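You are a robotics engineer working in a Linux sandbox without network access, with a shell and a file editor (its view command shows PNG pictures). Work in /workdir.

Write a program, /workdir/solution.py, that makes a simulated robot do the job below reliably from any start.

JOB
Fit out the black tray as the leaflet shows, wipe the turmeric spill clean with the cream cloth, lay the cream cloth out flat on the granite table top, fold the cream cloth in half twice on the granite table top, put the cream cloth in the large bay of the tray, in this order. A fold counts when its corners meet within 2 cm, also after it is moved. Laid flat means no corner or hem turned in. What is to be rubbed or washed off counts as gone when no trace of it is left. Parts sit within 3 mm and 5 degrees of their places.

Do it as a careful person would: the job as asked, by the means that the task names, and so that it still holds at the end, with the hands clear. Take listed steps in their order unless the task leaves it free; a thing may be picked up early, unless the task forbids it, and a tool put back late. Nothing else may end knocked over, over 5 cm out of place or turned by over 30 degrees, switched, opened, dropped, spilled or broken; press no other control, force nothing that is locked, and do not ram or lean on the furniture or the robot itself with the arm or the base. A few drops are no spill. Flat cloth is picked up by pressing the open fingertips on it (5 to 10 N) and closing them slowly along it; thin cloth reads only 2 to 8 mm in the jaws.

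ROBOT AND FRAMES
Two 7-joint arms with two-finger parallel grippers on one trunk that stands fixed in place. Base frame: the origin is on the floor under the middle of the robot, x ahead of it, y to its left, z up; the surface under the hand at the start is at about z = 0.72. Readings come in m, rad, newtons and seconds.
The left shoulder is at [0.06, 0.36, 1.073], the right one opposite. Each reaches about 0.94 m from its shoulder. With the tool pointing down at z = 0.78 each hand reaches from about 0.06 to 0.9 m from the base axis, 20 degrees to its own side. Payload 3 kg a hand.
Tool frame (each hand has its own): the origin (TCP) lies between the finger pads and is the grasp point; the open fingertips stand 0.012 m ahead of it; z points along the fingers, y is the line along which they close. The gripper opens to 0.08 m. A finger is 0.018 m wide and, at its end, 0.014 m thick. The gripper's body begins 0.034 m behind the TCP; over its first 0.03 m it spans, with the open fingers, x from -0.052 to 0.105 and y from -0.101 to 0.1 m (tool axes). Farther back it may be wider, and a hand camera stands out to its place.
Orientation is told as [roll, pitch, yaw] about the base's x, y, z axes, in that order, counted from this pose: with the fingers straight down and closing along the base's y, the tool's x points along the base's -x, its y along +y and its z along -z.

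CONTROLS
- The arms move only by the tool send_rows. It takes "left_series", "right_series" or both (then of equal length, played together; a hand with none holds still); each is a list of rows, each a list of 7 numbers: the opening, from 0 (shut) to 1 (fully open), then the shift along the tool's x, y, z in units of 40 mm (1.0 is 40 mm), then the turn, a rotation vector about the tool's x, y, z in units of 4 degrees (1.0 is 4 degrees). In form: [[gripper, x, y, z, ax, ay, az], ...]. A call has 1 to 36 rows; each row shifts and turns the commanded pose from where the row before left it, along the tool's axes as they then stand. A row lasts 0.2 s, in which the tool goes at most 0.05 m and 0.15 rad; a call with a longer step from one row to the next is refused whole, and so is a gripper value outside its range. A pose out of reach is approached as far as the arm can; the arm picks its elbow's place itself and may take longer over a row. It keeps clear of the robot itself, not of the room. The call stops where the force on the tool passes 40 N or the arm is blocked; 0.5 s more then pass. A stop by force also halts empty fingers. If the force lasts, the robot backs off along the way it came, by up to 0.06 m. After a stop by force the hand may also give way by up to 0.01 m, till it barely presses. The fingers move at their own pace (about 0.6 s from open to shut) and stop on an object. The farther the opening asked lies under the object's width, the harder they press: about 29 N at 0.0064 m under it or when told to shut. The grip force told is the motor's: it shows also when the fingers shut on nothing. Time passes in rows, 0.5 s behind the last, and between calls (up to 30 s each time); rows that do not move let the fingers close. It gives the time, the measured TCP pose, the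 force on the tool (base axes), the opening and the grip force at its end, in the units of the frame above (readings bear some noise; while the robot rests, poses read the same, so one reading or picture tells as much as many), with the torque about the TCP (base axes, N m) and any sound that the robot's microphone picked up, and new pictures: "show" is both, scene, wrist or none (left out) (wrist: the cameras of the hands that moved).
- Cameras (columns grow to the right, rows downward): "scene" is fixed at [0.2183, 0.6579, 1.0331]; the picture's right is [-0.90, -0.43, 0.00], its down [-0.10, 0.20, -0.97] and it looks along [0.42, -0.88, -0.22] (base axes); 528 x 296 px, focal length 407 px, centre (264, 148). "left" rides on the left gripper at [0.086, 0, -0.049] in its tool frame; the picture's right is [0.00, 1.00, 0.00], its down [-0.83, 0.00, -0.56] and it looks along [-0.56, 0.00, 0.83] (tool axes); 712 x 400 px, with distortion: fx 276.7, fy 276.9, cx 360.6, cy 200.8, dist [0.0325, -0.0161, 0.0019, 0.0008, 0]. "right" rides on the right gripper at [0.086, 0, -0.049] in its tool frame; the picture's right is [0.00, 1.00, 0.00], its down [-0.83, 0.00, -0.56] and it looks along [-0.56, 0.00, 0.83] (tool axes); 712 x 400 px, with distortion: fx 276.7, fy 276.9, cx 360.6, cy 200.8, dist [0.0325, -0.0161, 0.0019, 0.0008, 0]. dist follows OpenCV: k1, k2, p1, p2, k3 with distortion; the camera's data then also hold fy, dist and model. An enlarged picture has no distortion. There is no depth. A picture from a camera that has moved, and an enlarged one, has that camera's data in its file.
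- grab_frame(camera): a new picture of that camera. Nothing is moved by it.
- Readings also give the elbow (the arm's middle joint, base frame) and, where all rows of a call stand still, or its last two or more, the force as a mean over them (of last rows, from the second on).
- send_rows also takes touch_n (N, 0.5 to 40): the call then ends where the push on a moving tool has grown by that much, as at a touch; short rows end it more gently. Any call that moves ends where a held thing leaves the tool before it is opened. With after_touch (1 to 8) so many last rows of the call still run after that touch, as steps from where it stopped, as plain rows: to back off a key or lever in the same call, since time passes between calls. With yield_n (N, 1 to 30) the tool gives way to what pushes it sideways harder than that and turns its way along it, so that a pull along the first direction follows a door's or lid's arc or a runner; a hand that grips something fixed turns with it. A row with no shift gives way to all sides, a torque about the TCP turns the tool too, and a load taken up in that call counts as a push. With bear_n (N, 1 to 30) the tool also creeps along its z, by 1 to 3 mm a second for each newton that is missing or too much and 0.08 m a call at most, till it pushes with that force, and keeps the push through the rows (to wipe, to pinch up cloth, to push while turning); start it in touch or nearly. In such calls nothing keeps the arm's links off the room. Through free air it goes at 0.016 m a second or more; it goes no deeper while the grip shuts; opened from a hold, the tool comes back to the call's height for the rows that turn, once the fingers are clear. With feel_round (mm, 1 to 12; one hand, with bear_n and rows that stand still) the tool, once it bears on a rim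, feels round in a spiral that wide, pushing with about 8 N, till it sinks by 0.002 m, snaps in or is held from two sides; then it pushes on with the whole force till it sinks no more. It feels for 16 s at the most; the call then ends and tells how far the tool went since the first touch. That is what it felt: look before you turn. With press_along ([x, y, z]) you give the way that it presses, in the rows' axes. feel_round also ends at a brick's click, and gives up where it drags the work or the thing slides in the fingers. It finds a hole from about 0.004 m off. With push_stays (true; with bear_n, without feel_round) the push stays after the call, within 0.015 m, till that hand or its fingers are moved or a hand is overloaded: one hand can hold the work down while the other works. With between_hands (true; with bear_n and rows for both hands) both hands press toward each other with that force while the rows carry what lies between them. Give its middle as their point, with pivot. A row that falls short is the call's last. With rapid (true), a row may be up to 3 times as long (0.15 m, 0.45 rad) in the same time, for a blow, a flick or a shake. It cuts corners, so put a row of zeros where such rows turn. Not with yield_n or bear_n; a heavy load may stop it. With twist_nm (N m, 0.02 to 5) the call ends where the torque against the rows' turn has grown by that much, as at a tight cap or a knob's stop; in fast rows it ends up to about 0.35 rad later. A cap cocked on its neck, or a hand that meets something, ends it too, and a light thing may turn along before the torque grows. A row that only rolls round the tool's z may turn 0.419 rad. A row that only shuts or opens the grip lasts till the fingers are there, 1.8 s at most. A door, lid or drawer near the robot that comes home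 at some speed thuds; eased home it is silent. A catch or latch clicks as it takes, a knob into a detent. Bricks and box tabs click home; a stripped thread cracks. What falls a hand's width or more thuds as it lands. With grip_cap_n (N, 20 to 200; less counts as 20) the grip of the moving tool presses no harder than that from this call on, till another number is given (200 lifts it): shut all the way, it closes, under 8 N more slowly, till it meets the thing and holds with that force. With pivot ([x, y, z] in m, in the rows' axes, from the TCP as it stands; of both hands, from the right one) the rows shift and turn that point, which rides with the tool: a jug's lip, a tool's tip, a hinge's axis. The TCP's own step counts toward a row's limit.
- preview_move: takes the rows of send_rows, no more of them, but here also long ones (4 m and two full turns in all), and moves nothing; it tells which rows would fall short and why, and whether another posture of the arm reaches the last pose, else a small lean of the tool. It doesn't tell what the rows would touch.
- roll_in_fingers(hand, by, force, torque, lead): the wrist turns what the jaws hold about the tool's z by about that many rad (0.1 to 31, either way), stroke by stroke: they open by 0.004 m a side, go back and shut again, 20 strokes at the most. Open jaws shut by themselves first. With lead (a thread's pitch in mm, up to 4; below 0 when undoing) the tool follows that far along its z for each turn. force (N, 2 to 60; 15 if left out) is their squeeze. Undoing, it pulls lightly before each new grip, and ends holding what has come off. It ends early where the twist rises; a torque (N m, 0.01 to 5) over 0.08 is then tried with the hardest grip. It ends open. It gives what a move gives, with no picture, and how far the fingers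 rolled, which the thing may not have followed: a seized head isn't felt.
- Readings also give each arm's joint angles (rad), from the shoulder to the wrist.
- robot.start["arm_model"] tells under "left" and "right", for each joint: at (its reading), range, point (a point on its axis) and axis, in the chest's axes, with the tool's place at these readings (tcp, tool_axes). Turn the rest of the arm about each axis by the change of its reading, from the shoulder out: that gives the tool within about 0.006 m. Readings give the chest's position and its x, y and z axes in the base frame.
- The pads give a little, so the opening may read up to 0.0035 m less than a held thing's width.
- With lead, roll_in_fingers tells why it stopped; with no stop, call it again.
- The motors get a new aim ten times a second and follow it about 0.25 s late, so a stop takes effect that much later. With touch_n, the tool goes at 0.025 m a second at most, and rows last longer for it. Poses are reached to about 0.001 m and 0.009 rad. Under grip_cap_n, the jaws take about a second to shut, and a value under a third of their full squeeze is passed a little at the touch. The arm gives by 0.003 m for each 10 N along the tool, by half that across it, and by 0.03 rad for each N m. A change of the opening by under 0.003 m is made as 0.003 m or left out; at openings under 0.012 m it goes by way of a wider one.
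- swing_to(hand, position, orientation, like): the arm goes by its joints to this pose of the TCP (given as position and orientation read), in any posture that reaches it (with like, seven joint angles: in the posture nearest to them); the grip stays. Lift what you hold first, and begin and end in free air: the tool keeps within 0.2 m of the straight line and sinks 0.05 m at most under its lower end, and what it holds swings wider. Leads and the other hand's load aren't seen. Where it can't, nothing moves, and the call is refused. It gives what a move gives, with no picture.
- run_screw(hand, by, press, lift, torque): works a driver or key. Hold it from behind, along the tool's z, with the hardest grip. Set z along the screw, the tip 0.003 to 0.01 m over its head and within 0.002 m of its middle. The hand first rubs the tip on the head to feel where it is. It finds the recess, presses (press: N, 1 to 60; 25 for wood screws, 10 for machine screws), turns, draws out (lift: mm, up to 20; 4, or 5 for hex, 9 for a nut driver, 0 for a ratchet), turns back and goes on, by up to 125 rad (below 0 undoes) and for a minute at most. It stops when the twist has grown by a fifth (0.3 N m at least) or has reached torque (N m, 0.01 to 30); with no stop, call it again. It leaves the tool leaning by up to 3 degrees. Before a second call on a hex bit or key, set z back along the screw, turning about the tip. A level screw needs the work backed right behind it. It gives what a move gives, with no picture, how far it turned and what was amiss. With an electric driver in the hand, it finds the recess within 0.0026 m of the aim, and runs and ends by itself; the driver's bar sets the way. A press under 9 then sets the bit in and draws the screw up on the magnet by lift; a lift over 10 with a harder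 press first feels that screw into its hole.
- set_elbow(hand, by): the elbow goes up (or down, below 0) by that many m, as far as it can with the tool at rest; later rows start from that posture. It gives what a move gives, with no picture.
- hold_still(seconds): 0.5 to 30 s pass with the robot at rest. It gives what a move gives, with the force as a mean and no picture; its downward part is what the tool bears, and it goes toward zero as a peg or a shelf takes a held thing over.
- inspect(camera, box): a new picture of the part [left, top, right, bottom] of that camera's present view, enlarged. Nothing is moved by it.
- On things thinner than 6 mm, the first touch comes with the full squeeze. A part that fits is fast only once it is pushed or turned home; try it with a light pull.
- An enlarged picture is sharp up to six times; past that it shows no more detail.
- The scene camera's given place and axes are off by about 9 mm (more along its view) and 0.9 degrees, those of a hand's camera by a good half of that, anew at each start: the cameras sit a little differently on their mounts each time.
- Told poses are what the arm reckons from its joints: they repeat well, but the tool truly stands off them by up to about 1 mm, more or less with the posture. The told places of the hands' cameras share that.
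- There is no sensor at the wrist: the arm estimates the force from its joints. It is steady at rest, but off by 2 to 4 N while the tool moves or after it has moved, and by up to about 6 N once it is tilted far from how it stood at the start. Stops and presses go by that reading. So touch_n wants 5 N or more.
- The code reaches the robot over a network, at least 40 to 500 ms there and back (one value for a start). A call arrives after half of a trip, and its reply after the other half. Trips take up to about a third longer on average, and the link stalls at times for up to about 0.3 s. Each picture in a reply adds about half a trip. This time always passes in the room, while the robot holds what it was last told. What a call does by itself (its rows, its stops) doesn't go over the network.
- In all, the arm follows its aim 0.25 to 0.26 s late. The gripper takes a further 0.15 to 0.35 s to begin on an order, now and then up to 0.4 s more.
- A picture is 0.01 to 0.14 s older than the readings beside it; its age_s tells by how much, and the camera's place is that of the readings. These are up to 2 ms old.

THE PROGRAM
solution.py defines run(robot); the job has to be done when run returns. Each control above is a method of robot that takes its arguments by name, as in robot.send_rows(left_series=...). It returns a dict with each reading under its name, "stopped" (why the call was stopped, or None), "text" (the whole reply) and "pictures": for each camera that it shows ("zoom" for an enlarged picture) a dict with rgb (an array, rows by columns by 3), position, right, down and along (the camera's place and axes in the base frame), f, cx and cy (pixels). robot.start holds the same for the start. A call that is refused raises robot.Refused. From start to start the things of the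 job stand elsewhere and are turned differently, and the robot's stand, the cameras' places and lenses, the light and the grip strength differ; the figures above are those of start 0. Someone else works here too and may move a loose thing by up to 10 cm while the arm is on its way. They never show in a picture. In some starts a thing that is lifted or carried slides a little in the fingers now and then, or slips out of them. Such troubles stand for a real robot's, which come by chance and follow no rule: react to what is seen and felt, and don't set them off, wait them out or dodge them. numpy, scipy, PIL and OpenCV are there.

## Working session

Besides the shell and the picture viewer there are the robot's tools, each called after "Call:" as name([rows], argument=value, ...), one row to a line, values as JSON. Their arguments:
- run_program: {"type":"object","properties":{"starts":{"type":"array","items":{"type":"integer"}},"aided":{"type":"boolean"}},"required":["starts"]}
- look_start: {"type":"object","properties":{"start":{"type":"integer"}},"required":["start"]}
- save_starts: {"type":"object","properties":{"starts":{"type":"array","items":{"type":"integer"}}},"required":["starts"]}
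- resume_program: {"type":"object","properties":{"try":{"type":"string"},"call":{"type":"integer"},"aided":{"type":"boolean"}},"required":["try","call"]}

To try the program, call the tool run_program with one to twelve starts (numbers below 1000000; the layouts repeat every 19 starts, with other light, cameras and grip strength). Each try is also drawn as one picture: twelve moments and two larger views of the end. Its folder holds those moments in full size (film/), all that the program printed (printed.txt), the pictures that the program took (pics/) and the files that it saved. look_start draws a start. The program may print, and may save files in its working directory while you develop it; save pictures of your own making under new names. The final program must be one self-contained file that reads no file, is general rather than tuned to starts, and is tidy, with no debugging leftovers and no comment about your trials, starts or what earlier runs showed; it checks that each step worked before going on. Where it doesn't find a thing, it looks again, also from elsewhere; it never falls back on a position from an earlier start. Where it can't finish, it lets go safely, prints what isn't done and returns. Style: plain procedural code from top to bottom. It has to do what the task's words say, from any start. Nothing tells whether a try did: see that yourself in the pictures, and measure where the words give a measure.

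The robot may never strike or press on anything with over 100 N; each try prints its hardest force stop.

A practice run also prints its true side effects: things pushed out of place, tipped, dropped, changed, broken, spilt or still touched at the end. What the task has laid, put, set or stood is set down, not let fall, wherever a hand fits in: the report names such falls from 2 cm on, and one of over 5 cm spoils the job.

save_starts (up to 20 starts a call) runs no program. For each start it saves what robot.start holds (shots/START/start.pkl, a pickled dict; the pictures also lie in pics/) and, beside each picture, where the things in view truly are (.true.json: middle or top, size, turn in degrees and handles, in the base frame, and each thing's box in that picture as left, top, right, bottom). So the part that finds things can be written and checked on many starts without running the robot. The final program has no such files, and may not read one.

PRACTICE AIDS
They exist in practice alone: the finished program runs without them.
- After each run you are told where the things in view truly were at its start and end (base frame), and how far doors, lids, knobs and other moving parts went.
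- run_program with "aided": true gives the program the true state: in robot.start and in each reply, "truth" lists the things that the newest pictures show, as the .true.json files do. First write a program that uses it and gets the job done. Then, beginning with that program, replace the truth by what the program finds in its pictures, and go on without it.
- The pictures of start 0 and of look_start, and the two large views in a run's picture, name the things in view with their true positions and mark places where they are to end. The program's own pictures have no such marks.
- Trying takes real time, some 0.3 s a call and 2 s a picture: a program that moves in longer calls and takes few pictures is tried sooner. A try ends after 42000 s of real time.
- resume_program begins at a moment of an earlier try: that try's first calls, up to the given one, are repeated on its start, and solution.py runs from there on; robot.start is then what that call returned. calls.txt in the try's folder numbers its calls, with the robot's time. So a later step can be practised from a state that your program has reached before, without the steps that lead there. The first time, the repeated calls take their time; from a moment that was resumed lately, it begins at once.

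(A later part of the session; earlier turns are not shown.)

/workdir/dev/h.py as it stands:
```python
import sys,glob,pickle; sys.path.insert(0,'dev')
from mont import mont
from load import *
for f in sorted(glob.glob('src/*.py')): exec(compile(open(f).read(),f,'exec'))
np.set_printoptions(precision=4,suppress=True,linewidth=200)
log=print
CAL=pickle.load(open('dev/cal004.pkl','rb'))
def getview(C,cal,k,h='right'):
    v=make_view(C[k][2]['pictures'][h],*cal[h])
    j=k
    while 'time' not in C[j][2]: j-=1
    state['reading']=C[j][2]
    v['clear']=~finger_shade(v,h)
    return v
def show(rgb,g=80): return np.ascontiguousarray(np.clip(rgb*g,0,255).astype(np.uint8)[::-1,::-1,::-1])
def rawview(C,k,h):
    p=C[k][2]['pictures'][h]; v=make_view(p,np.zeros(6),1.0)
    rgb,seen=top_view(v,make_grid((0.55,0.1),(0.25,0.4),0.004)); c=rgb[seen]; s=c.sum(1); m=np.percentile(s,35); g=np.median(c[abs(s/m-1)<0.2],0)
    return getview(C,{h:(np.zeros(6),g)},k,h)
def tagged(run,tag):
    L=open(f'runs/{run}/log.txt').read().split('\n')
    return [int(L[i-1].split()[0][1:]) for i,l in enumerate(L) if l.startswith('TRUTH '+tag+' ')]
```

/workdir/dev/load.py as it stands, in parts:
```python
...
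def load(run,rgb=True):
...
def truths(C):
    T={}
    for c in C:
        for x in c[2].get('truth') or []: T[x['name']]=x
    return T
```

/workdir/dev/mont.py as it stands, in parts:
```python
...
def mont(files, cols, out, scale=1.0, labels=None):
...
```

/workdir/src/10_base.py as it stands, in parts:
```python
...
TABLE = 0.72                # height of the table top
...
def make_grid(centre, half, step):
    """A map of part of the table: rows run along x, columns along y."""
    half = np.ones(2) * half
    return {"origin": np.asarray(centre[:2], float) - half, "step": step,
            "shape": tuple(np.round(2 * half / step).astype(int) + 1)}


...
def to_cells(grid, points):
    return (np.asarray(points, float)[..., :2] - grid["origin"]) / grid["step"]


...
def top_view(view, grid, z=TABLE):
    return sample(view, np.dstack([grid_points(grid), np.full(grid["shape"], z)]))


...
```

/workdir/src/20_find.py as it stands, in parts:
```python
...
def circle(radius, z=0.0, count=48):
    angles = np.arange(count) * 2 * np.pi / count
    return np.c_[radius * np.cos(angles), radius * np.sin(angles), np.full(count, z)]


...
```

```bash
cd /workdir && cat dev/load.py dev/exp.py dev/mont.py dev/gaps.py dev/tail.py dev/some.py dev/all.py; cat dev/s.sh dev/g.sh; ls runs | tr '\n' ' '
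```

```text
import pickle,glob,cv2,os,re,numpy as np
def load(run,rgb=True):
    d=run if os.path.isdir(run) else 'runs/'+run
    C=[]
    with open(d+'/calls.pkl','rb') as f:
        while True:
            try: C.append(pickle.load(f))
            except EOFError: break
    for cam in ('left','right','scene','zoom'):
        fs=sorted(glob.glob(f'{d}/pics/*_{cam}.png'),key=lambda f:int(os.path.basename(f).split('_')[0]))
        ps=[c[2]['pictures'][cam] for c in C if cam in c[2]['pictures']]
        if len(fs)!=len(ps): fs=fs[len(fs)-len(ps):] if len(fs)>len(ps) else [None]*(len(ps)-len(fs))+fs
        for f,p in zip(fs,ps):
            p['file']=f
            if rgb and f: p['rgb']=cv2.imread(f)[...,::-1].copy()
    return C
def truths(C):
    T={}
    for c in C:
        for x in c[2].get('truth') or []: T[x['name']]=x
    return T
# exp.py EXP.py...: development build for cloth-only experiments; variant = index of the start in 38,57,...
import sys,pickle,subprocess
K=[pickle.load(open(f'shots/{19*k}/start.pkl','rb'))['left_position'] for k in range(2,14)]
open('/tmp/res.py','w').write('''

def variant(robot):
    begin(robot)
    for h in HANDS: state['mount'][h]=np.zeros(6); state['grey'][h]=np.ones(3)*85
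    return int(np.linalg.norm(np.array(%r)-robot.start['left_position'],axis=1).argmin())
def cloth_truth(tag='',cam='scene'):
    r=state['robot'].grab_frame(camera=cam); t=state['robot'].T['cream cloth']
    log('TRUTH',tag,t['own_corners'],t['lies_open'],t['top_z'],{k:v for k,v in t.items() if k not in ('centre','own_corners','lies_open','top_z','name','corners')} or '', '' if any('cloth' in x['name'] for x in r['truth']) else 'STALE')
    return np.array(t['own_corners'])
'''%[list(map(float,k)) for k in K]+''.join(open(f).read() for f in sys.argv[1:]))
subprocess.run(['dev/build.sh','/tmp/res.py'])
import cv2, numpy as np, sys
def mont(files, cols, out, scale=1.0, labels=None):
    ims=[]
    for i,f in enumerate(files):
        im=cv2.imread(f) if isinstance(f,str) else f.copy()
        if scale!=1: im=cv2.resize(im,None,fx=scale,fy=scale,interpolation=cv2.INTER_AREA if scale<1 else cv2.INTER_CUBIC)
        if labels is not None: cv2.putText(im,str(labels[i]),(4,16),0,0.55,(0,255,255),2)
        ims.append(im)
    h=max(i.shape[0] for i in ims); w=max(i.shape[1] for i in ims)
    rows=(len(ims)+cols-1)//cols
    M=np.zeros((rows*h,cols*w,3),np.uint8)
    for i,im in enumerate(ims):
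        M[i//cols*h:i//cols*h+im.shape[0], i%cols*w:i%cols*w+im.shape[1]]=im
    cv2.imwrite(out,M)
if __name__=='__main__':
    mont(sys.argv[4:],int(sys.argv[2]),sys.argv[1],float(sys.argv[3]),[f.split('/')[-1][:-4] for f in sys.argv[4:]])
# gaps.py RUN [pattern]: corner gaps in mm at each logged truth
import sys,glob,re,json,numpy as np
pat=sys.argv[2] if len(sys.argv)>2 else '.'
vec=len(sys.argv)>3
f=lambda v:'(%.0f,%.0f)'%tuple(v[:2]) if vec else '%.0f'%np.linalg.norm(v)
for d in sorted(glob.glob(f'runs/{sys.argv[1]}_*'),key=lambda d:int(d.split('start')[1])):
    out=[]
    for l in open(d+'/log.txt'):
        m=re.match(r'TRUTH (\w*) (\[\[.*?\]\]) (\S+)',l)
        if l.startswith('WIDTH') and not vec: out.append('w'+'/'.join('%.1f'%(1000*float(x)) for x in l.split()[1:]))
        if 'stopped in' in l: out.append('STOP:'+l.split('hand): ')[-1][4:20])
        if 'out of reach' in l: out.append('REACH')
        if m and re.search(pat,m[1]):
            c=np.array(json.loads(m[2]))*1000; D=np.linalg.norm(c[:,None]-c,axis=2)
            out.append(m[1]+' '+(('%.0f'%D.max()+(''.join(f(x-c.mean(0)) for x in c) if vec else '')) if D.max()<150 else f(c[0]-c[1])+','+f(c[3]-c[2]) if D[0,1]+D[2,3]<200 else f(c[0]-c[3])+','+f(c[1]-c[2]) if D[0,3]+D[1,2]<200 else m[3]))
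    print(d.split('start')[1],'|'.join(out))
# tail.py RUNS n cols W [crop]: the last n hand pictures of resumed runs
import sys,glob,cv2,os; sys.path.insert(0,'dev')
from mont import mont
a=sys.argv; ims=[];L=[]
for r in a[1].split(','):
  fs=sorted(glob.glob(f'runs/{r}_*/pics/*_left*.png')+glob.glob(f'runs/{r}_*/pics/*_right*.png'),key=lambda f:int(os.path.basename(f).split('_')[0]))
  for f in fs[-int(a[2]):]:
    im=cv2.imread(f)[::-1,::-1]
    x0,y0,x1,y1=map(int,a[5:9]) if len(a)>5 else (150,0,560,300); im=im[y0:y1,x0:x1]
    W=int(a[4]); ims.append(cv2.resize(im,(W,W*im.shape[0]//im.shape[1]),interpolation=cv2.INTER_AREA)); L.append(r+' '+os.path.basename(f)[:5])
mont(ims,int(a[3]),'view/a.png',1,L)
# some.py RUN starts cam idx cols W [crop]
import sys,glob,cv2,os; sys.path.insert(0,'dev')
from mont import mont
a=sys.argv; ims=[];L=[]
for s in a[2].split(','):
    d=f'runs/{a[1]}_start{s}'
    fs=sorted(glob.glob(f'{d}/pics/*_{a[3]}*.png'),key=lambda f:int(os.path.basename(f).split('_')[0]))
    for i in a[4].split(','):
        if not -len(fs)<=int(i)<len(fs): continue
        im=cv2.imread(fs[int(i)])
        if a[3][0]!='s': im=im[::-1,::-1]
        if len(a)>7: x0,y0,x1,y1=map(int,a[7:11]); im=im[y0:y1,x0:x1]
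        W=int(a[6]); ims.append(cv2.resize(im,(W,W*im.shape[0]//im.shape[1]),interpolation=cv2.INTER_AREA)); L.append(s+':'+i)
mont(ims,int(a[5]),'view/a.png',1,L)
# all.py RUN cols W [crop]: every hand picture of a resumed run
import sys,glob,cv2,os; sys.path.insert(0,'dev')
from mont import mont
a=sys.argv; ims=[];L=[]
for r in a[1].split(','):
  fs=sorted(glob.glob(f'runs/{r}_*/pics/*_left*.png')+glob.glob(f'runs/{r}_*/pics/*_right*.png'),key=lambda f:int(os.path.basename(f).split('_')[0]))
  for f in fs:
    if os.path.basename(f).startswith('000'): continue
    im=cv2.imread(f)[::-1,::-1]
    x0,y0,x1,y1=map(int,a[4:8]) if len(a)>4 else (130,0,590,300); im=im[y0:y1,x0:x1]
    W=int(a[3]); ims.append(cv2.resize(im,(W,W*im.shape[0]//im.shape[1]),interpolation=cv2.INTER_AREA)); L.append(r+' '+os.path.basename(f)[:5])
mont(ims,int(a[2]),'view/a.png',1,L)
#!/bin/bash
# s.sh PATTERN: short summary of the newest resumed run
dev/r.sh | grep -E "_start|$1|WIDTH|stopped|REACH|Error"
#!/bin/bash
# g.sh RUN PATTERN [width]
for d in $(ls -d runs/$1_* | sort -t t -k3 -n); do echo "== ${d#*start}"; grep -E "$2" $d/log.txt | sed "s/send_//; s/{'box.*}//" | cut -c1-${3:-150}; done
002_start0 003_start0 003_start14 003_start3 003_start8 004_start19 004_start21 004_start25 004_start28 004_start29 004_start32 004_start34 004_start37 005_start0 005_start13 005_start15 005_start5 006_start0 007_start0 008_start0 009_start0 011_start114 011_start133 011_start152 011_start171 011_start190 011_start209 011_start228 011_start247 011_start38 011_start57 011_start76 011_start95 012_start114 012_start133 012_start152 012_start171 012_start190 012_start209 012_start228 012_start247 012_start38 012_start57 012_start76 012_start95 013_start114 013_start133 013_start152 013_start171 013_start190 013_start209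 013_start228 013_start247 013_start38 013_start57 013_start76 013_start95 014_start114 014_start133 014_start152 014_start171 014_start190 014_start209 014_start228 014_start247 014_start38 014_start57 014_start76 014_start95 015_start114 015_start133 015_start152 015_start171 015_start190 015_start38 015_start57 015_start76 015_start95 016_start114 016_start133 016_start152 016_start171 016_start38 016_start57 016_start76 016_start95 017_start114 017_start133 017_start152 017_start171 017_start190 017_start209 017_start228 017_start247 017_start38 017_start57 017_start76 017_start95 018_start95 019_start114 019_start133 019_start152 019_start171 019_start190 019_start209 019_start228 019_start247 019_start38 019_start57 019_start76 019_start95 020_start209 021_start209 022_start209 023_start209 024_start209 025_start209 026_start209 027_start209 028_start209 029_start209 030_start209 031_start209 032_start209 033_start209 034_start209 035_start209 036_start209 037_start209 038_start209 039_start209 040_start209 041_start209 042_start209 043_start209 044_start209 045_start209 046_start209 047_start209 048_start209 049_start209 050_start209 051_start209 052_start38 053_start38 054_start38 055_start209 056_start209 057_start209 058_start209 059_start209 060_start209 061_start209 062_start209 063_start209 064_start38 065_start209 
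```

```bash
cd /workdir && for i in 1 2 3 12 13 14 15 16 17 18 19; do echo "--- y$i"; cat dev/y$i.py; done; echo; for i in 10 11 12; do echo "--- x$i"; cat dev/x$i.py; done
```

```text
--- y1
def run(robot):
    variant(robot); n,f,d,e=strip(); a=0.025
    G={'left':wedge_grip('left',n,unit(e-d),a),'right':wedge_grip('right',n-0.168*e,unit(-e-d),a)}
    pinch(G,0.08); c=both('pinched'); f=(c[1]+c[2])/2
    E={'left':wedge_grip('left',f,unit(e+d),a),'right':wedge_grip('right',f-0.168*e,unit(-e+d),a)}
    P={h:[(at(G[h][0]+(E[h][0]-G[h][0])*u,0.735+z),spin(-SIDE[h]*u*np.pi/2)@G[h][1]) for u,z in ((0.1,0.04),(0.3,0.08),(0.55,0.09),(0.8,0.06),(1,0.015))] for h in HANDS}
    follow({h:P[h][:2] for h in HANDS},0.12); both('up')
    follow({h:P[h][2:] for h in HANDS},0.12,settle=1); both('laid')
    set_jaws(HANDS,0.06,rows=1); follow({h:[(at(pose(h)[0],0.79),pose(h)[1])] for h in HANDS},0.1); both('rel')
    final(f)
--- y2
def run(robot):
    variant(robot); n,f,d,e=strip(); h='left'
    for k,i in (((0,3),d),((1,2),-d)):
        c=np.array(robot.T['cream cloth']['own_corners'])[:,:2]; p=c[k[0]]
        if KIND=='end': q=p+A_*i-0.022*e; A=tool(heading(d)-SIDE[h]*np.pi/2); D=i
        if KIND=='wedge': q=p+A_*unit(i-e); A=tool(heading(i-e)); D=left_of(unit(i-e))
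        if KIND=='diag': D=unit(i-e); q=p+A_*D; A=tool(easy_yaw(h,q,heading(D)+np.pi/2))
        land({h:(q,tilted(A,D,-ROLL))},W,F_,z=0.738+0.05*abs(ROLL))
        close_anchored({h:D*ANCHOR},F_,STEP); cloth_truth('pinched',h)
        rise(h,0.78,0.1); cloth_truth('up',h)
        if k[0]==0: set_jaws([h],0.06,1); rise(h,0.82); robot.grab_frame(camera='scene')
--- y3
def run(robot):
    variant(robot); n,f,d,e=strip(); H=HANDS if TWO else ('left',)
    f=fold2(H,n,d,e,W,A_,ROLL,LEAN,ZEND,{'left':B_,'right':0.143})
    if OPEN=='s3': spread({'left':f-0.015*e-0.1*d,'right':f-0.14*e-0.1*d},d)
    else:
        p=f-0.078*e; a=heading(d)
        for h in HANDS: state['grip'][h]=0
        bar(HANDS,[(p-0.1*d,0.79,a,0.125,0)]); bar(HANDS,[(p-0.1*d,0.739,a,0.125,0)],0.08,settle=2)
        play({h:[(pose(h)[0]+at(0.12*d,0),pose(h)[1])]*2 for h in HANDS},rapid=True); bar(HANDS,[(p,0.79,a,0.125,0)])
    c=cloth_truth('opened','left')[:,:2]; final(c[1]-[0.04,0.03])
--- y12
def run(robot):
    variant(robot); h='left'; Y=0.53
    c=put_strip(0.45,Y+0.022,np.pi/2); x=c[1,0]+B_; c=edge_clamp(x,Y); f=(c[0]+c[3])/2
    c=path_fold(x,Y,f+[B_,SHORT],RISE+PATH,0.025)
    if SWEEP: sweep(h,f+[0.025,0.06],direction(-0.25),0.16,0.743); c=cloth_truth('swept')[:,:2]
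    final(c[0]+[0.06,0.1])
--- y13
def run(robot):
    variant(robot); h='left'; Y=0.53; move('right',(0.42,-0.22,0.9),tool(1.2))
    c=cloth_truth('start')[:,:2]; slide(h,c.mean(0),np.array([0.5,0.17]),wrap(np.pi/2-heading(c[0]-c[3]))+0.08,0.08)
    c=cloth_truth('turned')[:,:2]; slide(h,c.mean(0),np.array([0.56,0.15]),wrap(np.pi/2-heading(c[0]-c[3])),0.08)
    if not fold_one(): return
    c=put_narrow(0.47,Y+0.022); x=c[2,0]+B_; c=edge_clamp(x,Y); f=(c[0]+c[1])/2
    c=path_fold(x,Y,f+[B_,SHORT],arcP(0.125),0.025); final(c[0]+[0.05,0.12])
--- y14
def run(robot):
    variant(robot); h='left'; Y=0.53
    c=cloth_truth('put')[:,:2]; x=c[2,0]+B_; c=edge_clamp(x,Y); f=(c[0]+c[1])/2
    c=path_fold(x,Y,f+[B_,SHORT],P_,0.025); final(c[0]+[0.05,0.12])
--- y15
def run(robot):
    variant(robot); c=cloth_truth('opened')[:,:2]; goal=c[3]+c[1]-c[0]
    for k in range(4):
        d=unit(goal-c[2]); L=np.linalg.norm(goal-c[2])
        if robot.T['cream cloth']['lies_open']>0.93: break
        pinned_sweep(c[2]-0.025*d,d,L+0.05,Z_,W_,pinat=np.array([0.58,0.335]) if k==0 else np.array([0.56,0.26]),tag=str(k)); c=cloth_truth('swept%d'%k)[:,:2]
        state['grip']['left']=JAW; topshot(0.15,'top',0.55)
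--- y16
def run(robot):
    variant(robot); h='left'; c=cloth_truth('start')[:,:2]
    down('right',np.array([0.66,-0.287]),tool(0),0.737,0.04); move('right',(0.43,-0.287,0.737),speed=0.1); rise('right',0.82); move('right',(0.5,-0.35,0.85))
    slide(h,c[1]+[0.066,0.083],np.array([0.52,0.1]),np.pi/2,0.06); move(h,(0.45,0.4,0.9),tool(0))
    slide('right',np.array([0.52,0.1]),np.array([0.53,-0.15]),np.pi/2,0.06)
    slide('right',np.array([0.53,-0.15]),np.array([0.6025,-0.24]),0,0.06)
    move('right',(0.57,-0.27,0.92),tool(0,0.3),settle=1); c=cloth_truth('ready','right')[:,:2]
    stow(np.array([0.6025,c[1,1]-0.168]),0.056,0.04,0.739)
--- y17
def run(robot):
    variant(robot); c=cloth_truth('ready')[:,:2]
    F_(np.array([0.6025,c[1,1]-0.172]),**K)
--- y18
def run(robot):
    variant(robot); Y=0.53; c=cloth_truth('start')[:,:2]
    down('right',np.array([0.66,-0.287]),tool(0),0.737,0.04); move('right',(0.43,-0.287,0.737),speed=0.1); rise('right',0.82); move('right',(0.5,-0.15,0.9),tool(np.pi/2,-0.6))
    lift_stack(c[1]+[0.066,0.083],Y,LL,OFF); both('hung'); hand_over(LL,LR,GAP); lay_in(LR,GAP-OFF)
--- y19
def run(robot):
    variant(robot); m=np.array([0.5,0.0,0.96])
    for LL in (0.3,0.55,0.7,0.9):
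      for LR in (0.0,0.2,0.35):
        A=tool(np.pi/2,-LR); follow({'left':[(m,tool(-np.pi/2,-LL))],'right':[(m+[0,-0.13,0],A)]},settle=1)
        s=pose('right')[1].T@(m-pose('right')[0])/0.04/26
        t=robot.preview_move(right_series=[[1,*s,0,0,0]]*26)['text']
        import re; k=re.search(r'rows? (\d+)',t); log('NOTE',LL,LR,0.13-0.005*(int(k[1])-1) if k else 0)

--- x10
def run(robot):
    v=variant(robot); h='left'; R=('right',); A=v%2==0
    c=cloth_truth()[:,:2]
    m=(c[1]+c[3])/2; n=left_of(c[3]-m); d=unit(m+n-c[0])
    sweep(h,np.array([0.525,0.19]),d,0.16)
    c=topshot(0.2,'opened')
    if not two(*corners2(c[0],c[1],0.022),w=0.035): return
    c=stretch(zend=[0.75,0.75,0.765][v//2%3],wopen=[0.04,0.08,0.08][v//2%3])
    if robot.T['cream cloth']['lies_open']<0.85: return
    w=[0.045,0.06][v//6]
    if A: l,r,L=(c[0]+c[3])/2,(c[1]+c[2])/2,0.175
    else:
        slide(h,c.mean(0),np.array([0.54,0.17]),np.pi/2+0.1,0.07); c=topshot(0.15,'turned')
        l,r,L=(c[0]+c[1])/2,(c[2]+c[3])/2,0.14
    e=unit(l-r); o=0.004*left_of(e)
    if not two(l-0.018*e+o,r+0.018*e+o,w): return
    drape(HANDS,(0.66,0.15),0,L-w/2+0.012,'1')
    c=topshot(0.15,'fold1'); follow({'left':[(np.array([0.45,0.45,0.95]),tool(0))]})
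    m=c.mean(0)+[L/2-0.005,0.003]; e=unit(c[0]+c[3]-c[1]-c[2] if A else c[0]+c[1]-c[2]-c[3])
    if pinch({'right':(m,tool(heading(e)-np.pi/2))},0.06,9)<0.001: return
    L2=0.315-L
    drape(R,(0.53,-0.07),-np.pi/2,L2-0.03+0.015,'2',zend=0.75)
    move('right',(0.5,0.0,0.92),tool(0,0.3),settle=1); c=cloth_truth('fold2','right')[:,:2]
    if pinch({'right':(np.array([0.53,-0.07]),tool(0))},0.07,6,0.8)<0.001: return
    cloth_truth('pinched3','right')
    if A: drape(R,(0.6025,-0.485-0.06),-np.pi/2,L2-0.03+0.015,'3',zend=0.755,floor=0.738,lean=0,run_in=0.06,wopen=0.045)
    else: drape(R,(0.6025+0.07,-0.485),0,L2-0.03+0.015,'3',zend=0.757,floor=0.738,lean=0,run_in=0.06,wopen=0.045)
    move('right',(0.58,-0.485,0.92),tool(0,0.3),settle=1); cloth_truth('stowed','right')
--- x11
def run(robot):
    variant(robot)
    for h in HANDS: state['grip'][h]=0.0
    c=cloth_truth('a','left')[:,:2]
    # close look at curled corner from the side
    follow({'left':[(np.array([0.45,0.4,0.9]),tool(-1.57))],'right':[(np.array([0.70,-0.02,0.79]),tool(1.57))]},settle=1); cloth_truth('b','right')
    p=(c[2]+c[3])/2; a=heading(c[3]-c[2])-np.pi/2; d=direction(a); H=HANDS; s=0.25
    bar(H,[(p+0.28*d,0.79,a,s,0),(p+0.28*d,0.736,a,s,0)],0.15,settle=1)
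    bar(H,[(p+0.28*d,0.736,a,s,0),(p+0.37*d,0.736,a,s,0),(p+0.37*d,0.79,a,s+0.05,0)],0.06,settle=1); cloth_truth('stroked','right')
    for F,u in ((10,0.335),(25,0.32)):
        bar(H,[(p+0.28*d,0.79,a,s,0),(p+0.28*d,0.738,a,s,0),(p+u*d,0.738,a,s,0)],0.1,settle=1)
        play({h:[pose(h)]*12 for h in H},bear_n=F)
        bar(H,[(p+u*d,0.76,a,s,0),(p+0.35*d,0.79,a,s+0.05,0)],0.1,settle=1); cloth_truth('pressed','right')
    for s in (0.16,0.14,0.13,0.12,0.11,0.10):
        ok=bar(H,[((0.55,0.1),0.85,0,s,0)],settle=1); log('SPAN',s,ok,barnow(H))
        if not ok: break
--- x12
def run(robot):
    v=variant(robot); h='left'; R=('right',)
    c=cloth_truth()[:,:2]
    m=(c[1]+c[3])/2; n=left_of(c[3]-m); d=unit(m+n-c[0])
    sweep(h,np.array([0.525,0.19]),d,0.16)
    c=cloth_truth('opened')[:,:2]; move('right',(0.42,-0.1,0.85),tool(1.2))
    w=[0.04,0.046][v%2]
    if not two(*corners2(c[0],c[1],w/2+0.002),w=w): return
    c=stretch(zend=0.755,wopen=0.08)
    if robot.T['cream cloth']['lies_open']<0.8: return
    e=unit(c[3]-c[2]); d=-left_of(e)
    smooth(*[c[j]+0.353*unit(c[i]-c[j]) for i,j in ((0,3),(1,2))],0.736,0.1); c=cloth_truth('smooth')[:,:2]
    w=[0.04,0.046][v//2%2]; a=w/2+[0.002,-0.003][v%2]
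    if not two(*corners2(c[3],c[2],a),w=w): return
    c=cloth_truth('pinched')[:,:2]
    if not foldover((c[0]+c[1])/2,heading(c[0]-c[1])-np.pi/2,a+w/2-0.004,0.11,tag='1'): return
    c=cloth_truth('rel1')[:,:2]; smooth(c[0],c[1],0.737,0.09); c=topshot(0.13,'fold1',0.58)
    slide(h,c.mean(0)-[0.08,0],np.array([0.56,0.15]),np.pi/2+0.05,0.07); c=cloth_truth('turned')[:,:2]
    w=[0.045,0.06][v//6]; F=[6,10,16][v%3]; a=w/2+0.003
    n,f=(c[1]+c[2])/2,(c[0]+c[3])/2
    if n[0]>f[0]: n,f=f,n
    d=unit(f-n); e=left_of(d)
    if not two(*corners2(n,n-0.165*e,a,0.02),w=w,F=F): return
    c=cloth_truth('pinched')[:,:2]; f=c[np.argsort(c[:,0])[2:]].mean(0)
    if not foldover(f-0.0825*e,heading(d),a+w/2-0.004,0.08,zend=0.757,tag='2'): return
    cloth_truth('rel2'); smooth(f,f-0.15*e,0.741,0.08)
    c=topshot(0.13,'fold2',0.58); move('left',(0.45,0.45,0.95),tool(0)); h='right'; k=v//2%3
    if k==0:
        m=f-0.08*e-0.06*d; A=tool(heading(d)+np.pi/2)
        if pinch({h:(m,A)},0.07,10)<0.001: return
        follow({h:[(at(m,0.84),A),(at(m-[0.08,0.05],0.84),A)]},0.1,settle=2); cloth_truth('hung3',h); unpinch(h,0.07)
    elif k==1:
        m=f-0.04*e-0.04*d; g=heading(d+e); A=tool(g+np.pi/2)
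        if pinch({h:(m,A)},0.05,10)<0.001: return
        cloth_truth('pinched3',h); drape(R,(0.58,0.13),g,0.15,'3',zend=0.755,lean=0)
    else:
        m=f-0.06*e-0.035*d; g=heading(d); A=tool(g+np.pi/2)
        if pinch({h:(m,A)},0.05,10)<0.001: return
        cloth_truth('pinched3',h); drape(R,(0.6,0.1),g,0.1,'3',zend=0.755,lean=0)
    move(h,(0.52,0.08,0.92),tool(0,0.3),settle=1); cloth_truth('stowed',h)
```

```bash
cd /workdir && for i in 1 2 3; do echo "--- e$i"; cat dev/e$i.py; done; python - <<'E'
import json,glob
f=sorted(glob.glob('shots/0/pics/*.true.json'))
for g in f[:1]:
    for x in json.load(open(g)) if isinstance(json.load(open(g)),list) else json.load(open(g)).get('things',[]): print(x)
E
```

```text
--- e1
def run(robot):
    begin(robot)
    print(robot.start.get('truth'))
    r=robot.inspect(camera='scene',box=[40,70,230,215])
    print(r.keys(), r['text'])
    r=go('right',[0.55,-0.15,0.97],ori(0,-0.6))
    print(r['text'])
    r=snap('right','leaf'); print(r.keys(), r['text'], r.get('truth'))
    r=go('right',[0.66,-0.15,0.95],ori(0,-0.55))
    snap('right','leaf2')
    for b in ([130,40,370,200],[350,40,590,200],[130,180,370,340],[350,180,590,340]):
        robot.inspect(camera='right',box=b)
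    go('right',[0.6,-0.485,0.95],ori(0,0))
    go('right',[0.62,-0.485,0.95],ori(0,0.55))
    snap('right','tray')
    go('right',[0.73,-0.485,0.82],ori(0,0.0))
    snap('right','tray2')
    robot.inspect(camera='right',box=[150,100,560,330])
    go('right',[0.70,-0.27,0.83],ori(0,0.0))
    snap('right','rack')
    robot.inspect(camera='right',box=[200,120,520,300])
    go('left',[0.62,0.2,1.0],ori(0,0.55))
    snap('left','cloth')
    r=robot.inspect(camera='left',box=[200,0,520,400])
    print(r['text']); print({k:(v if k!='rgb' else v.shape) for k,v in r['pictures']['zoom'].items()})
--- e2
def run(robot):
    begin(robot)
    st('right')
    for i,(x,y,z,yaw,pitch) in enumerate([(0.55,0.28,1.0,0,0.45),(0.45,0.25,0.86,0,0),(0.45,0.25,0.86,1.4,0),(0.45,0.25,0.86,2.8,0)]):
        go2({'right':([x,-y,z],ori(yaw,pitch)),'left':([x,y,z],ori(-yaw,pitch))})
        st('right');st('left')
        if i==0:
            for k in range(2):
                note(robot.send_rows(right_series=[[1,0,0,0,0,0,0]])); st('right','zero');st('left')
        note(robot.hold_still(seconds=0.5)); st('right','hold');st('left')
        snap('right','r%d'%i); snap('left','l%d'%i); st('right','pics')
    print(S['r']['text'])
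--- e3
def run(robot):
    begin(robot)
    for i,(x,y,z,yaw,pitch) in enumerate([(0.48,0.22,1.05,0,0),(0.45,0.25,0.88,2.8,0),(0.45,0.25,0.88,1.4,0),(0.55,0.25,1.0,0,0.45)]):
        go2({'right':([x,-y,z],ori(yaw,pitch)),'left':([x,y,z],ori(-yaw,pitch))})
        note(robot.send_rows(right_series=[[1,0,0,0,0,0,0]],left_series=[[1,0,0,0,0,0,0]],show='wrist'))
    T=robot.T
    go2({'right':([0.55,-0.1,1.0],ori(0,-0.3)),'left':([0.45,0.5,1.0],ori())})
    robot.grab_frame(camera='right')
    for n in ('yellow rack','white soap tub','green scourer'):
        c=T[n]['centre']; yaw=(np.radians(T[n]['yaw'])+0.9)%np.pi-0.9 if 'tub' not in n else 0.5
        go('right',[c[0],c[1],T[n]['foot_top_z'][1]+0.08],ori(yaw))
        note(robot.send_rows(right_series=[[1,0,0,0,0,0,0]],show='wrist'))
    c=T['black tray']['centre']
    for dx,dy,z,yaw in ((0.116,0.0,0.83,0),(0.116,0.03,0.82,np.pi/2)):
        go('right',[c[0]+dx,c[1]+dy,z],ori(yaw))
        note(robot.send_rows(right_series=[[1,0,0,0,0,0,0]],show='wrist'))
    log(T)
{'name': 'yellow rack', 'centre': [0.742, -0.272, 0.734], 'size': [0.11, 0.052, 0.028], 'yaw': -100.0, 'tilt': 0, 'foot_top_z': [0.72, 0.748], 'box': [0, 139, 117, 193]}
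{'name': 'white soap tub', 'centre': [0.706, -0.069, 0.742], 'size': [0.052, 0.052, 0.044], 'yaw': -57.0, 'tilt': 0, 'foot_top_z': [0.72, 0.764], 'box': [165, 119, 225, 171]}
{'name': 'green scourer', 'centre': [0.601, -0.287, 0.73], 'size': [0.095, 0.05, 0.02], 'yaw': 88.0, 'tilt': 0, 'foot_top_z': [0.72, 0.74], 'box': [-9, 27, 42, 80]}
{'name': 'cream cloth', 'centre': [0.582, 0.195, 0.725], 'corners': [[0.781, 0.213, 0.731], [0.618, 0.308, 0.726], [0.382, 0.143, 0.724], [0.516, 0.065, 0.729]], 'top_z': 0.749, 'own_corners': [[0.594, 0.227, 0.725], [0.382, 0.143, 0.724], [0.515, 0.233, 0.722], [0.785, 0.244, 0.721]], 'lies_open': 0.57, 'box': [294, -9, 512, 192]}
{'name': 'turmeric spill', 'centre': [0.59, -0.15, 0.72], 'size': [0.18, 0.15, 0.001], 'yaw': -90.0, 'tilt': 0, 'foot_top_z': [0.72, 0.721], 'box': [32, -1, 189, 98]}
{'name': 'granite table top', 'top': [0.65, -0.15, 0.72], 'size': [1.34, 0.85], 'yaw': -90.0}
{'name': 'large bay of the tray', 'top': [0.603, -0.485, 0.724], 'size': [0.202, 0.229], 'yaw': -90.0}
{'name': 'black tray', 'centre': [0.645, -0.485, 0.733], 'size': [0.21, 0.32, 0.026], 'yaw': -90.0, 'tilt': 0, 'foot_top_z': [0.72, 0.746], 'box': [-12, 155, 15, 208]}
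```

View /workdir/start0/pics/000_left.png

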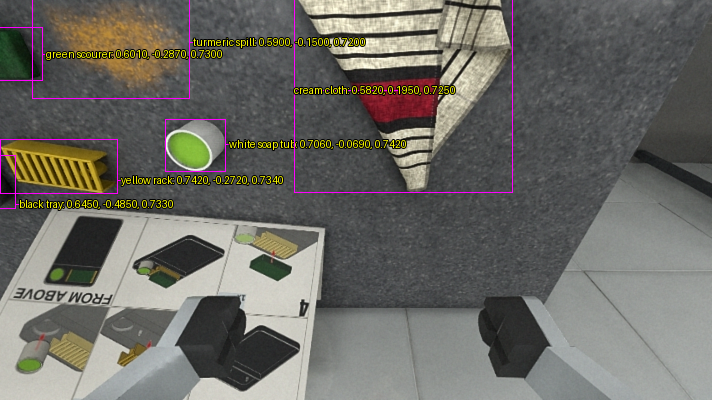

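```bash
cd /workdir && cat > /tmp/a.py <<'E'
exec(open('dev/h.py').read())
ims=[];L=[]
import os
for run in ['004_start19','004_start21','004_start25','004_start28','004_start29','004_start32']:
    C=load(run); cal=CAL[run] if run in CAL else CAL[int(run.split('start')[1])]
    ks=[k for k,c in enumerate(C) if 'left' in c[2]['pictures']]
    T=truths(C)['cream cloth']
    v=getview(C,cal,ks[4],'left')
    g=make_grid(T['centre'],0.24,0.001)
    rgb,seen=top_view(v,g,TABLE+0.003)
    im=np.clip(rgb*75,0,255).astype(np.uint8)[...,::-1].copy()
    for i,c in enumerate(T['own_corners']):
        p=to_cells(g,c); cv2.circle(im,(int(p[1]),int(p[0])),6,[(255,0,0),(0,255,0),(0,0,255),(255,0,255)][i],2)
    ims.append(np.ascontiguousarray(im[::-1,::-1])); L.append(run)
mont(ims,3,'view/a.png',0.9,L)
E
python /tmp/a.py; python -c "
import pickle;print(pickle.load(open('/workdir/dev/cal004.pkl','rb')).keys())"
```

```text
dict_keys(['runs/004_start19', 'runs/004_start21', 'runs/004_start25', 'runs/004_start28', 'runs/004_start29', 'runs/004_start32', 'runs/004_start34', 'runs/004_start37'])Traceback (most recent call last):
  File "/tmp/a.py", line 5, in <module>
    C=load(run); cal=CAL[run] if run in CAL else CAL[int(run.split('start')[1])]
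                                                 ~~~^^^^^^^^^^^^^^^^^^^^^^^^^^^^
KeyError: 19
```

```bash
cd /workdir && sed -i "s/cal=CAL\[run\].*/cal=CAL['runs\/'+run]/" /tmp/a.py && python /tmp/a.py
```

```text
(no output)
```

View /workdir/view/a.png

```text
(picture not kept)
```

```bash
cd /workdir && python dev/gaps.py 019 'free|smooth' | cut -c1-120; python dev/gaps.py 017 'free' | cut -c1-60; python - <<'E'
import json,glob
for s in range(19):
    T={}
    for g in glob.glob(f'shots/{s}/pics/*.true.json'):
        d=json.load(open(g)); d=d if isinstance(d,list) else d['things']
        for x in d: T[x['name']]=x
    print(s,T['granite table top']['yaw'],T['granite table top']['top'],T['black tray']['yaw'] if 'black tray' in T else '',T['turmeric spill']['size'],T['turmeric spill']['yaw'],T['cream cloth']['centre'],T['cream cloth']['lies_open'])
E
grep -h leaflet runs/005*/log.txt; ls shots
```

```text
38 w2.2/2.2|free 0.88|smooth 0.91|w2.2/2.2|w2.9/0.0
57 w3.6/3.6|free 1.0|smooth 1.0|w2.4/2.4|STOP:held thing left |w3.2/12.6|w6.2
76 w1.8/2.5|free 0.99|smooth 1.0|w8.5/1.8|w1.8/4.1|w1.6
95 w3.7/2.2|free 0.97|REACH|REACH|smooth 0.97|w3.7/4.4|w0.0/1.9
114 w2.5/2.7|free 0.98|smooth 1.0|w7.7/2.0|STOP:held thing left |w3.2/4.0|REACH|REACH|w4.7
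133 w3.3/2.4|free 0.98|REACH|REACH|smooth 0.99|w2.7/2.4|STOP:held thing left |w2.4/8.1|w4.5
152 w2.2/2.5|free 1.0|smooth 1.0|w10.6/2.5|w4.6/10.9|w14.1
171 w3.7/2.4|free 0.96|REACH|REACH|smooth 0.97|w2.6/3.2|w5.3/0.0
190 w2.4/2.6|free 0.88|smooth 0.89|STOP:force on the too|w1.9/2.2|STOP:force on the too|w5.8/0.0
209 w2.0/2.2|free 0.92|REACH|smooth 0.99|w2.5/3.1|w6.2/5.0|w7.8
228 STOP:held thing left |w3.9/3.9|free 0.9|smooth 0.91|w1.8/2.3|w6.5/0.0
247 w1.7/2.3|free 0.97|REACH|REACH|smooth 1.0|w2.9/3.4|STOP:held thing left |w2.5/3.4|w4.6
38 w1.8/10.1|free 0.99|w2.5/2.2|STOP:held thing left |w2.2|w
57 w4.0/10.6|free 1.0|w1.6/5.4|w6.2|w8.0
76 w3.7/8.7|free 1.0|w2.5/2.3|w3.0|w3.2
95 w8.5/10.7|free 1.0|w2.2/3.3|w3.3|STOP:held thing left |w3
114 STOP:held thing left |w1.8/1.5|free 0.99|STOP:held thing
133 STOP:held thing left |w2.1/1.8|free 0.98|w2.1/3.0|w3.3|w
152 w9.9/12.3|STOP:held thing left 
171 w8.2/9.5|free 0.97|w2.6/2.4|w8.3|w4.8
190 STOP:held thing left |w1.9/10.3|free 0.98|w5.5/2.4|w12.0
209 w9.0/9.0|free 0.89|w2.2/2.2|w3.6|STOP:held thing left |w
228 w3.4/10.9|free 1.0|w2.6/3.9|w12.5|w4.7
247 w1.9/8.6|STOP:held thing left 
0 -90.0 [0.65, -0.15, 0.72] -90.0 [0.18, 0.15, 0.001] -90.0 [0.582, 0.195, 0.725] 0.57
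1 -90.0 [0.65, -0.1, 0.72] -90.0 [0.18, 0.15, 0.001] -90.0 [0.601, 0.231, 0.725] 0.57
2 -90.0 [0.65, 0.05, 0.72] -90.0 [0.18, 0.15, 0.001] -90.0 [0.642, 0.349, 0.725] 0.57
3 -90.0 [0.7, -0.05, 0.72] -90.0 [0.18, 0.15, 0.001] -90.0 [0.632, 0.263, 0.725] 0.57
4 -90.0 [0.65, -0.1, 0.72] -90.0 [0.18, 0.15, 0.001] -90.0 [0.604, 0.242, 0.725] 0.56
5 -90.0 [0.65, -0.05, 0.72] -90.0 [0.18, 0.15, 0.001] -90.0 [0.642, 0.249, 0.725] 0.57
6 -90.0 [0.7, -0.1, 0.72] -90.0 [0.18, 0.15, 0.001] -90.0 [0.68, 0.24, 0.725] 0.57
7 -90.0 [0.65, -0.05, 0.72] -90.0 [0.18, 0.15, 0.001] -90.0 [0.584, 0.253, 0.725] 0.57
8 -90.0 [0.65, -0.05, 0.72] -90.0 [0.18, 0.15, 0.001] -90.0 [0.625, 0.265, 0.725] 0.57
9 -90.0 [0.65, 0.0, 0.72] -90.0 [0.18, 0.15, 0.001] -90.0 [0.594, 0.332, 0.725] 0.57
10 -90.0 [0.7, 0.05, 0.72] -90.0 [0.18, 0.15, 0.001] -90.0 [0.653, 0.419, 0.725] 0.57
11 -90.0 [0.65, 0.0, 0.72] -90.0 [0.18, 0.15, 0.001] -90.0 [0.581, 0.282, 0.725] 0.56
12 -90.0 [0.65, -0.05, 0.72] -90.0 [0.18, 0.15, 0.001] -90.0 [0.638, 0.311, 0.725] 0.57
13 -90.0 [0.7, 0.0, 0.72] -90.0 [0.18, 0.15, 0.001] -90.0 [0.656, 0.339, 0.725] 0.57
14 -90.0 [0.65, 0.05, 0.72] -90.0 [0.18, 0.15, 0.001] -90.0 [0.62, 0.365, 0.725] 0.56
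15 -90.0 [0.65, -0.05, 0.72] -90.0 [0.18, 0.15, 0.001] -90.0 [0.634, 0.313, 0.725] 0.57
16 -90.0 [0.65, 0.05, 0.72] -90.0 [0.18, 0.15, 0.001] -90.0 [0.634, 0.366, 0.725] 0.56
17 -90.0 [0.65, -0.05, 0.72] -90.0 [0.18, 0.15, 0.001] -90.0 [0.606, 0.27, 0.725] 0.56
18 -90.0 [0.7, -0.05, 0.72] -90.0 [0.18, 0.15, 0.001] -90.0 [0.659, 0.281, 0.725] 0.57
leaflet [ 0.8416 -0.128   0.72  ]
leaflet [ 0.9144 -0.01    0.72  ]
leaflet [0.8551 0.024  0.72  ]
leaflet [0.867 0.    0.72 ]
0
1
10
11
114
12
13
133
14
15
152
16
17
171
18
190
2
209
228
247
3
38
4
5
57
6
7
76
8
9
95
```

```bash
cd /workdir && cat > /tmp/a.py <<'E'
exec(open('dev/h.py').read())
ims=[];L=[]
for run in sorted(glob.glob('runs/019_*')):
    run=run[5:]; C=load(run)
    for k in tagged(run,'free'):
        v=rawview(C,k,'left'); T=[x for x in C[k][2]['truth'] if 'cloth' in x['name']][0]
        g=make_grid(np.mean(T['own_corners'],0),(0.21,0.18),0.001)
        rgb,seen=top_view(v,g,TABLE+0.003)
        im=np.clip(rgb*75,0,255).astype(np.uint8)[...,::-1].copy()
        for i,c in enumerate(T['own_corners']):
            p=to_cells(g,c); cv2.circle(im,(int(p[1]),int(p[0])),5,[(255,0,0),(0,255,0),(0,0,255),(255,0,255)][i],2)
        ims.append(np.ascontiguousarray(im[::-1,::-1])); L.append(run[9:]+' %.2f'%T['lies_open'])
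mont(ims,4,'view/a.png',0.85,L)
E
python /tmp/a.py
```

```text
(no output)
```

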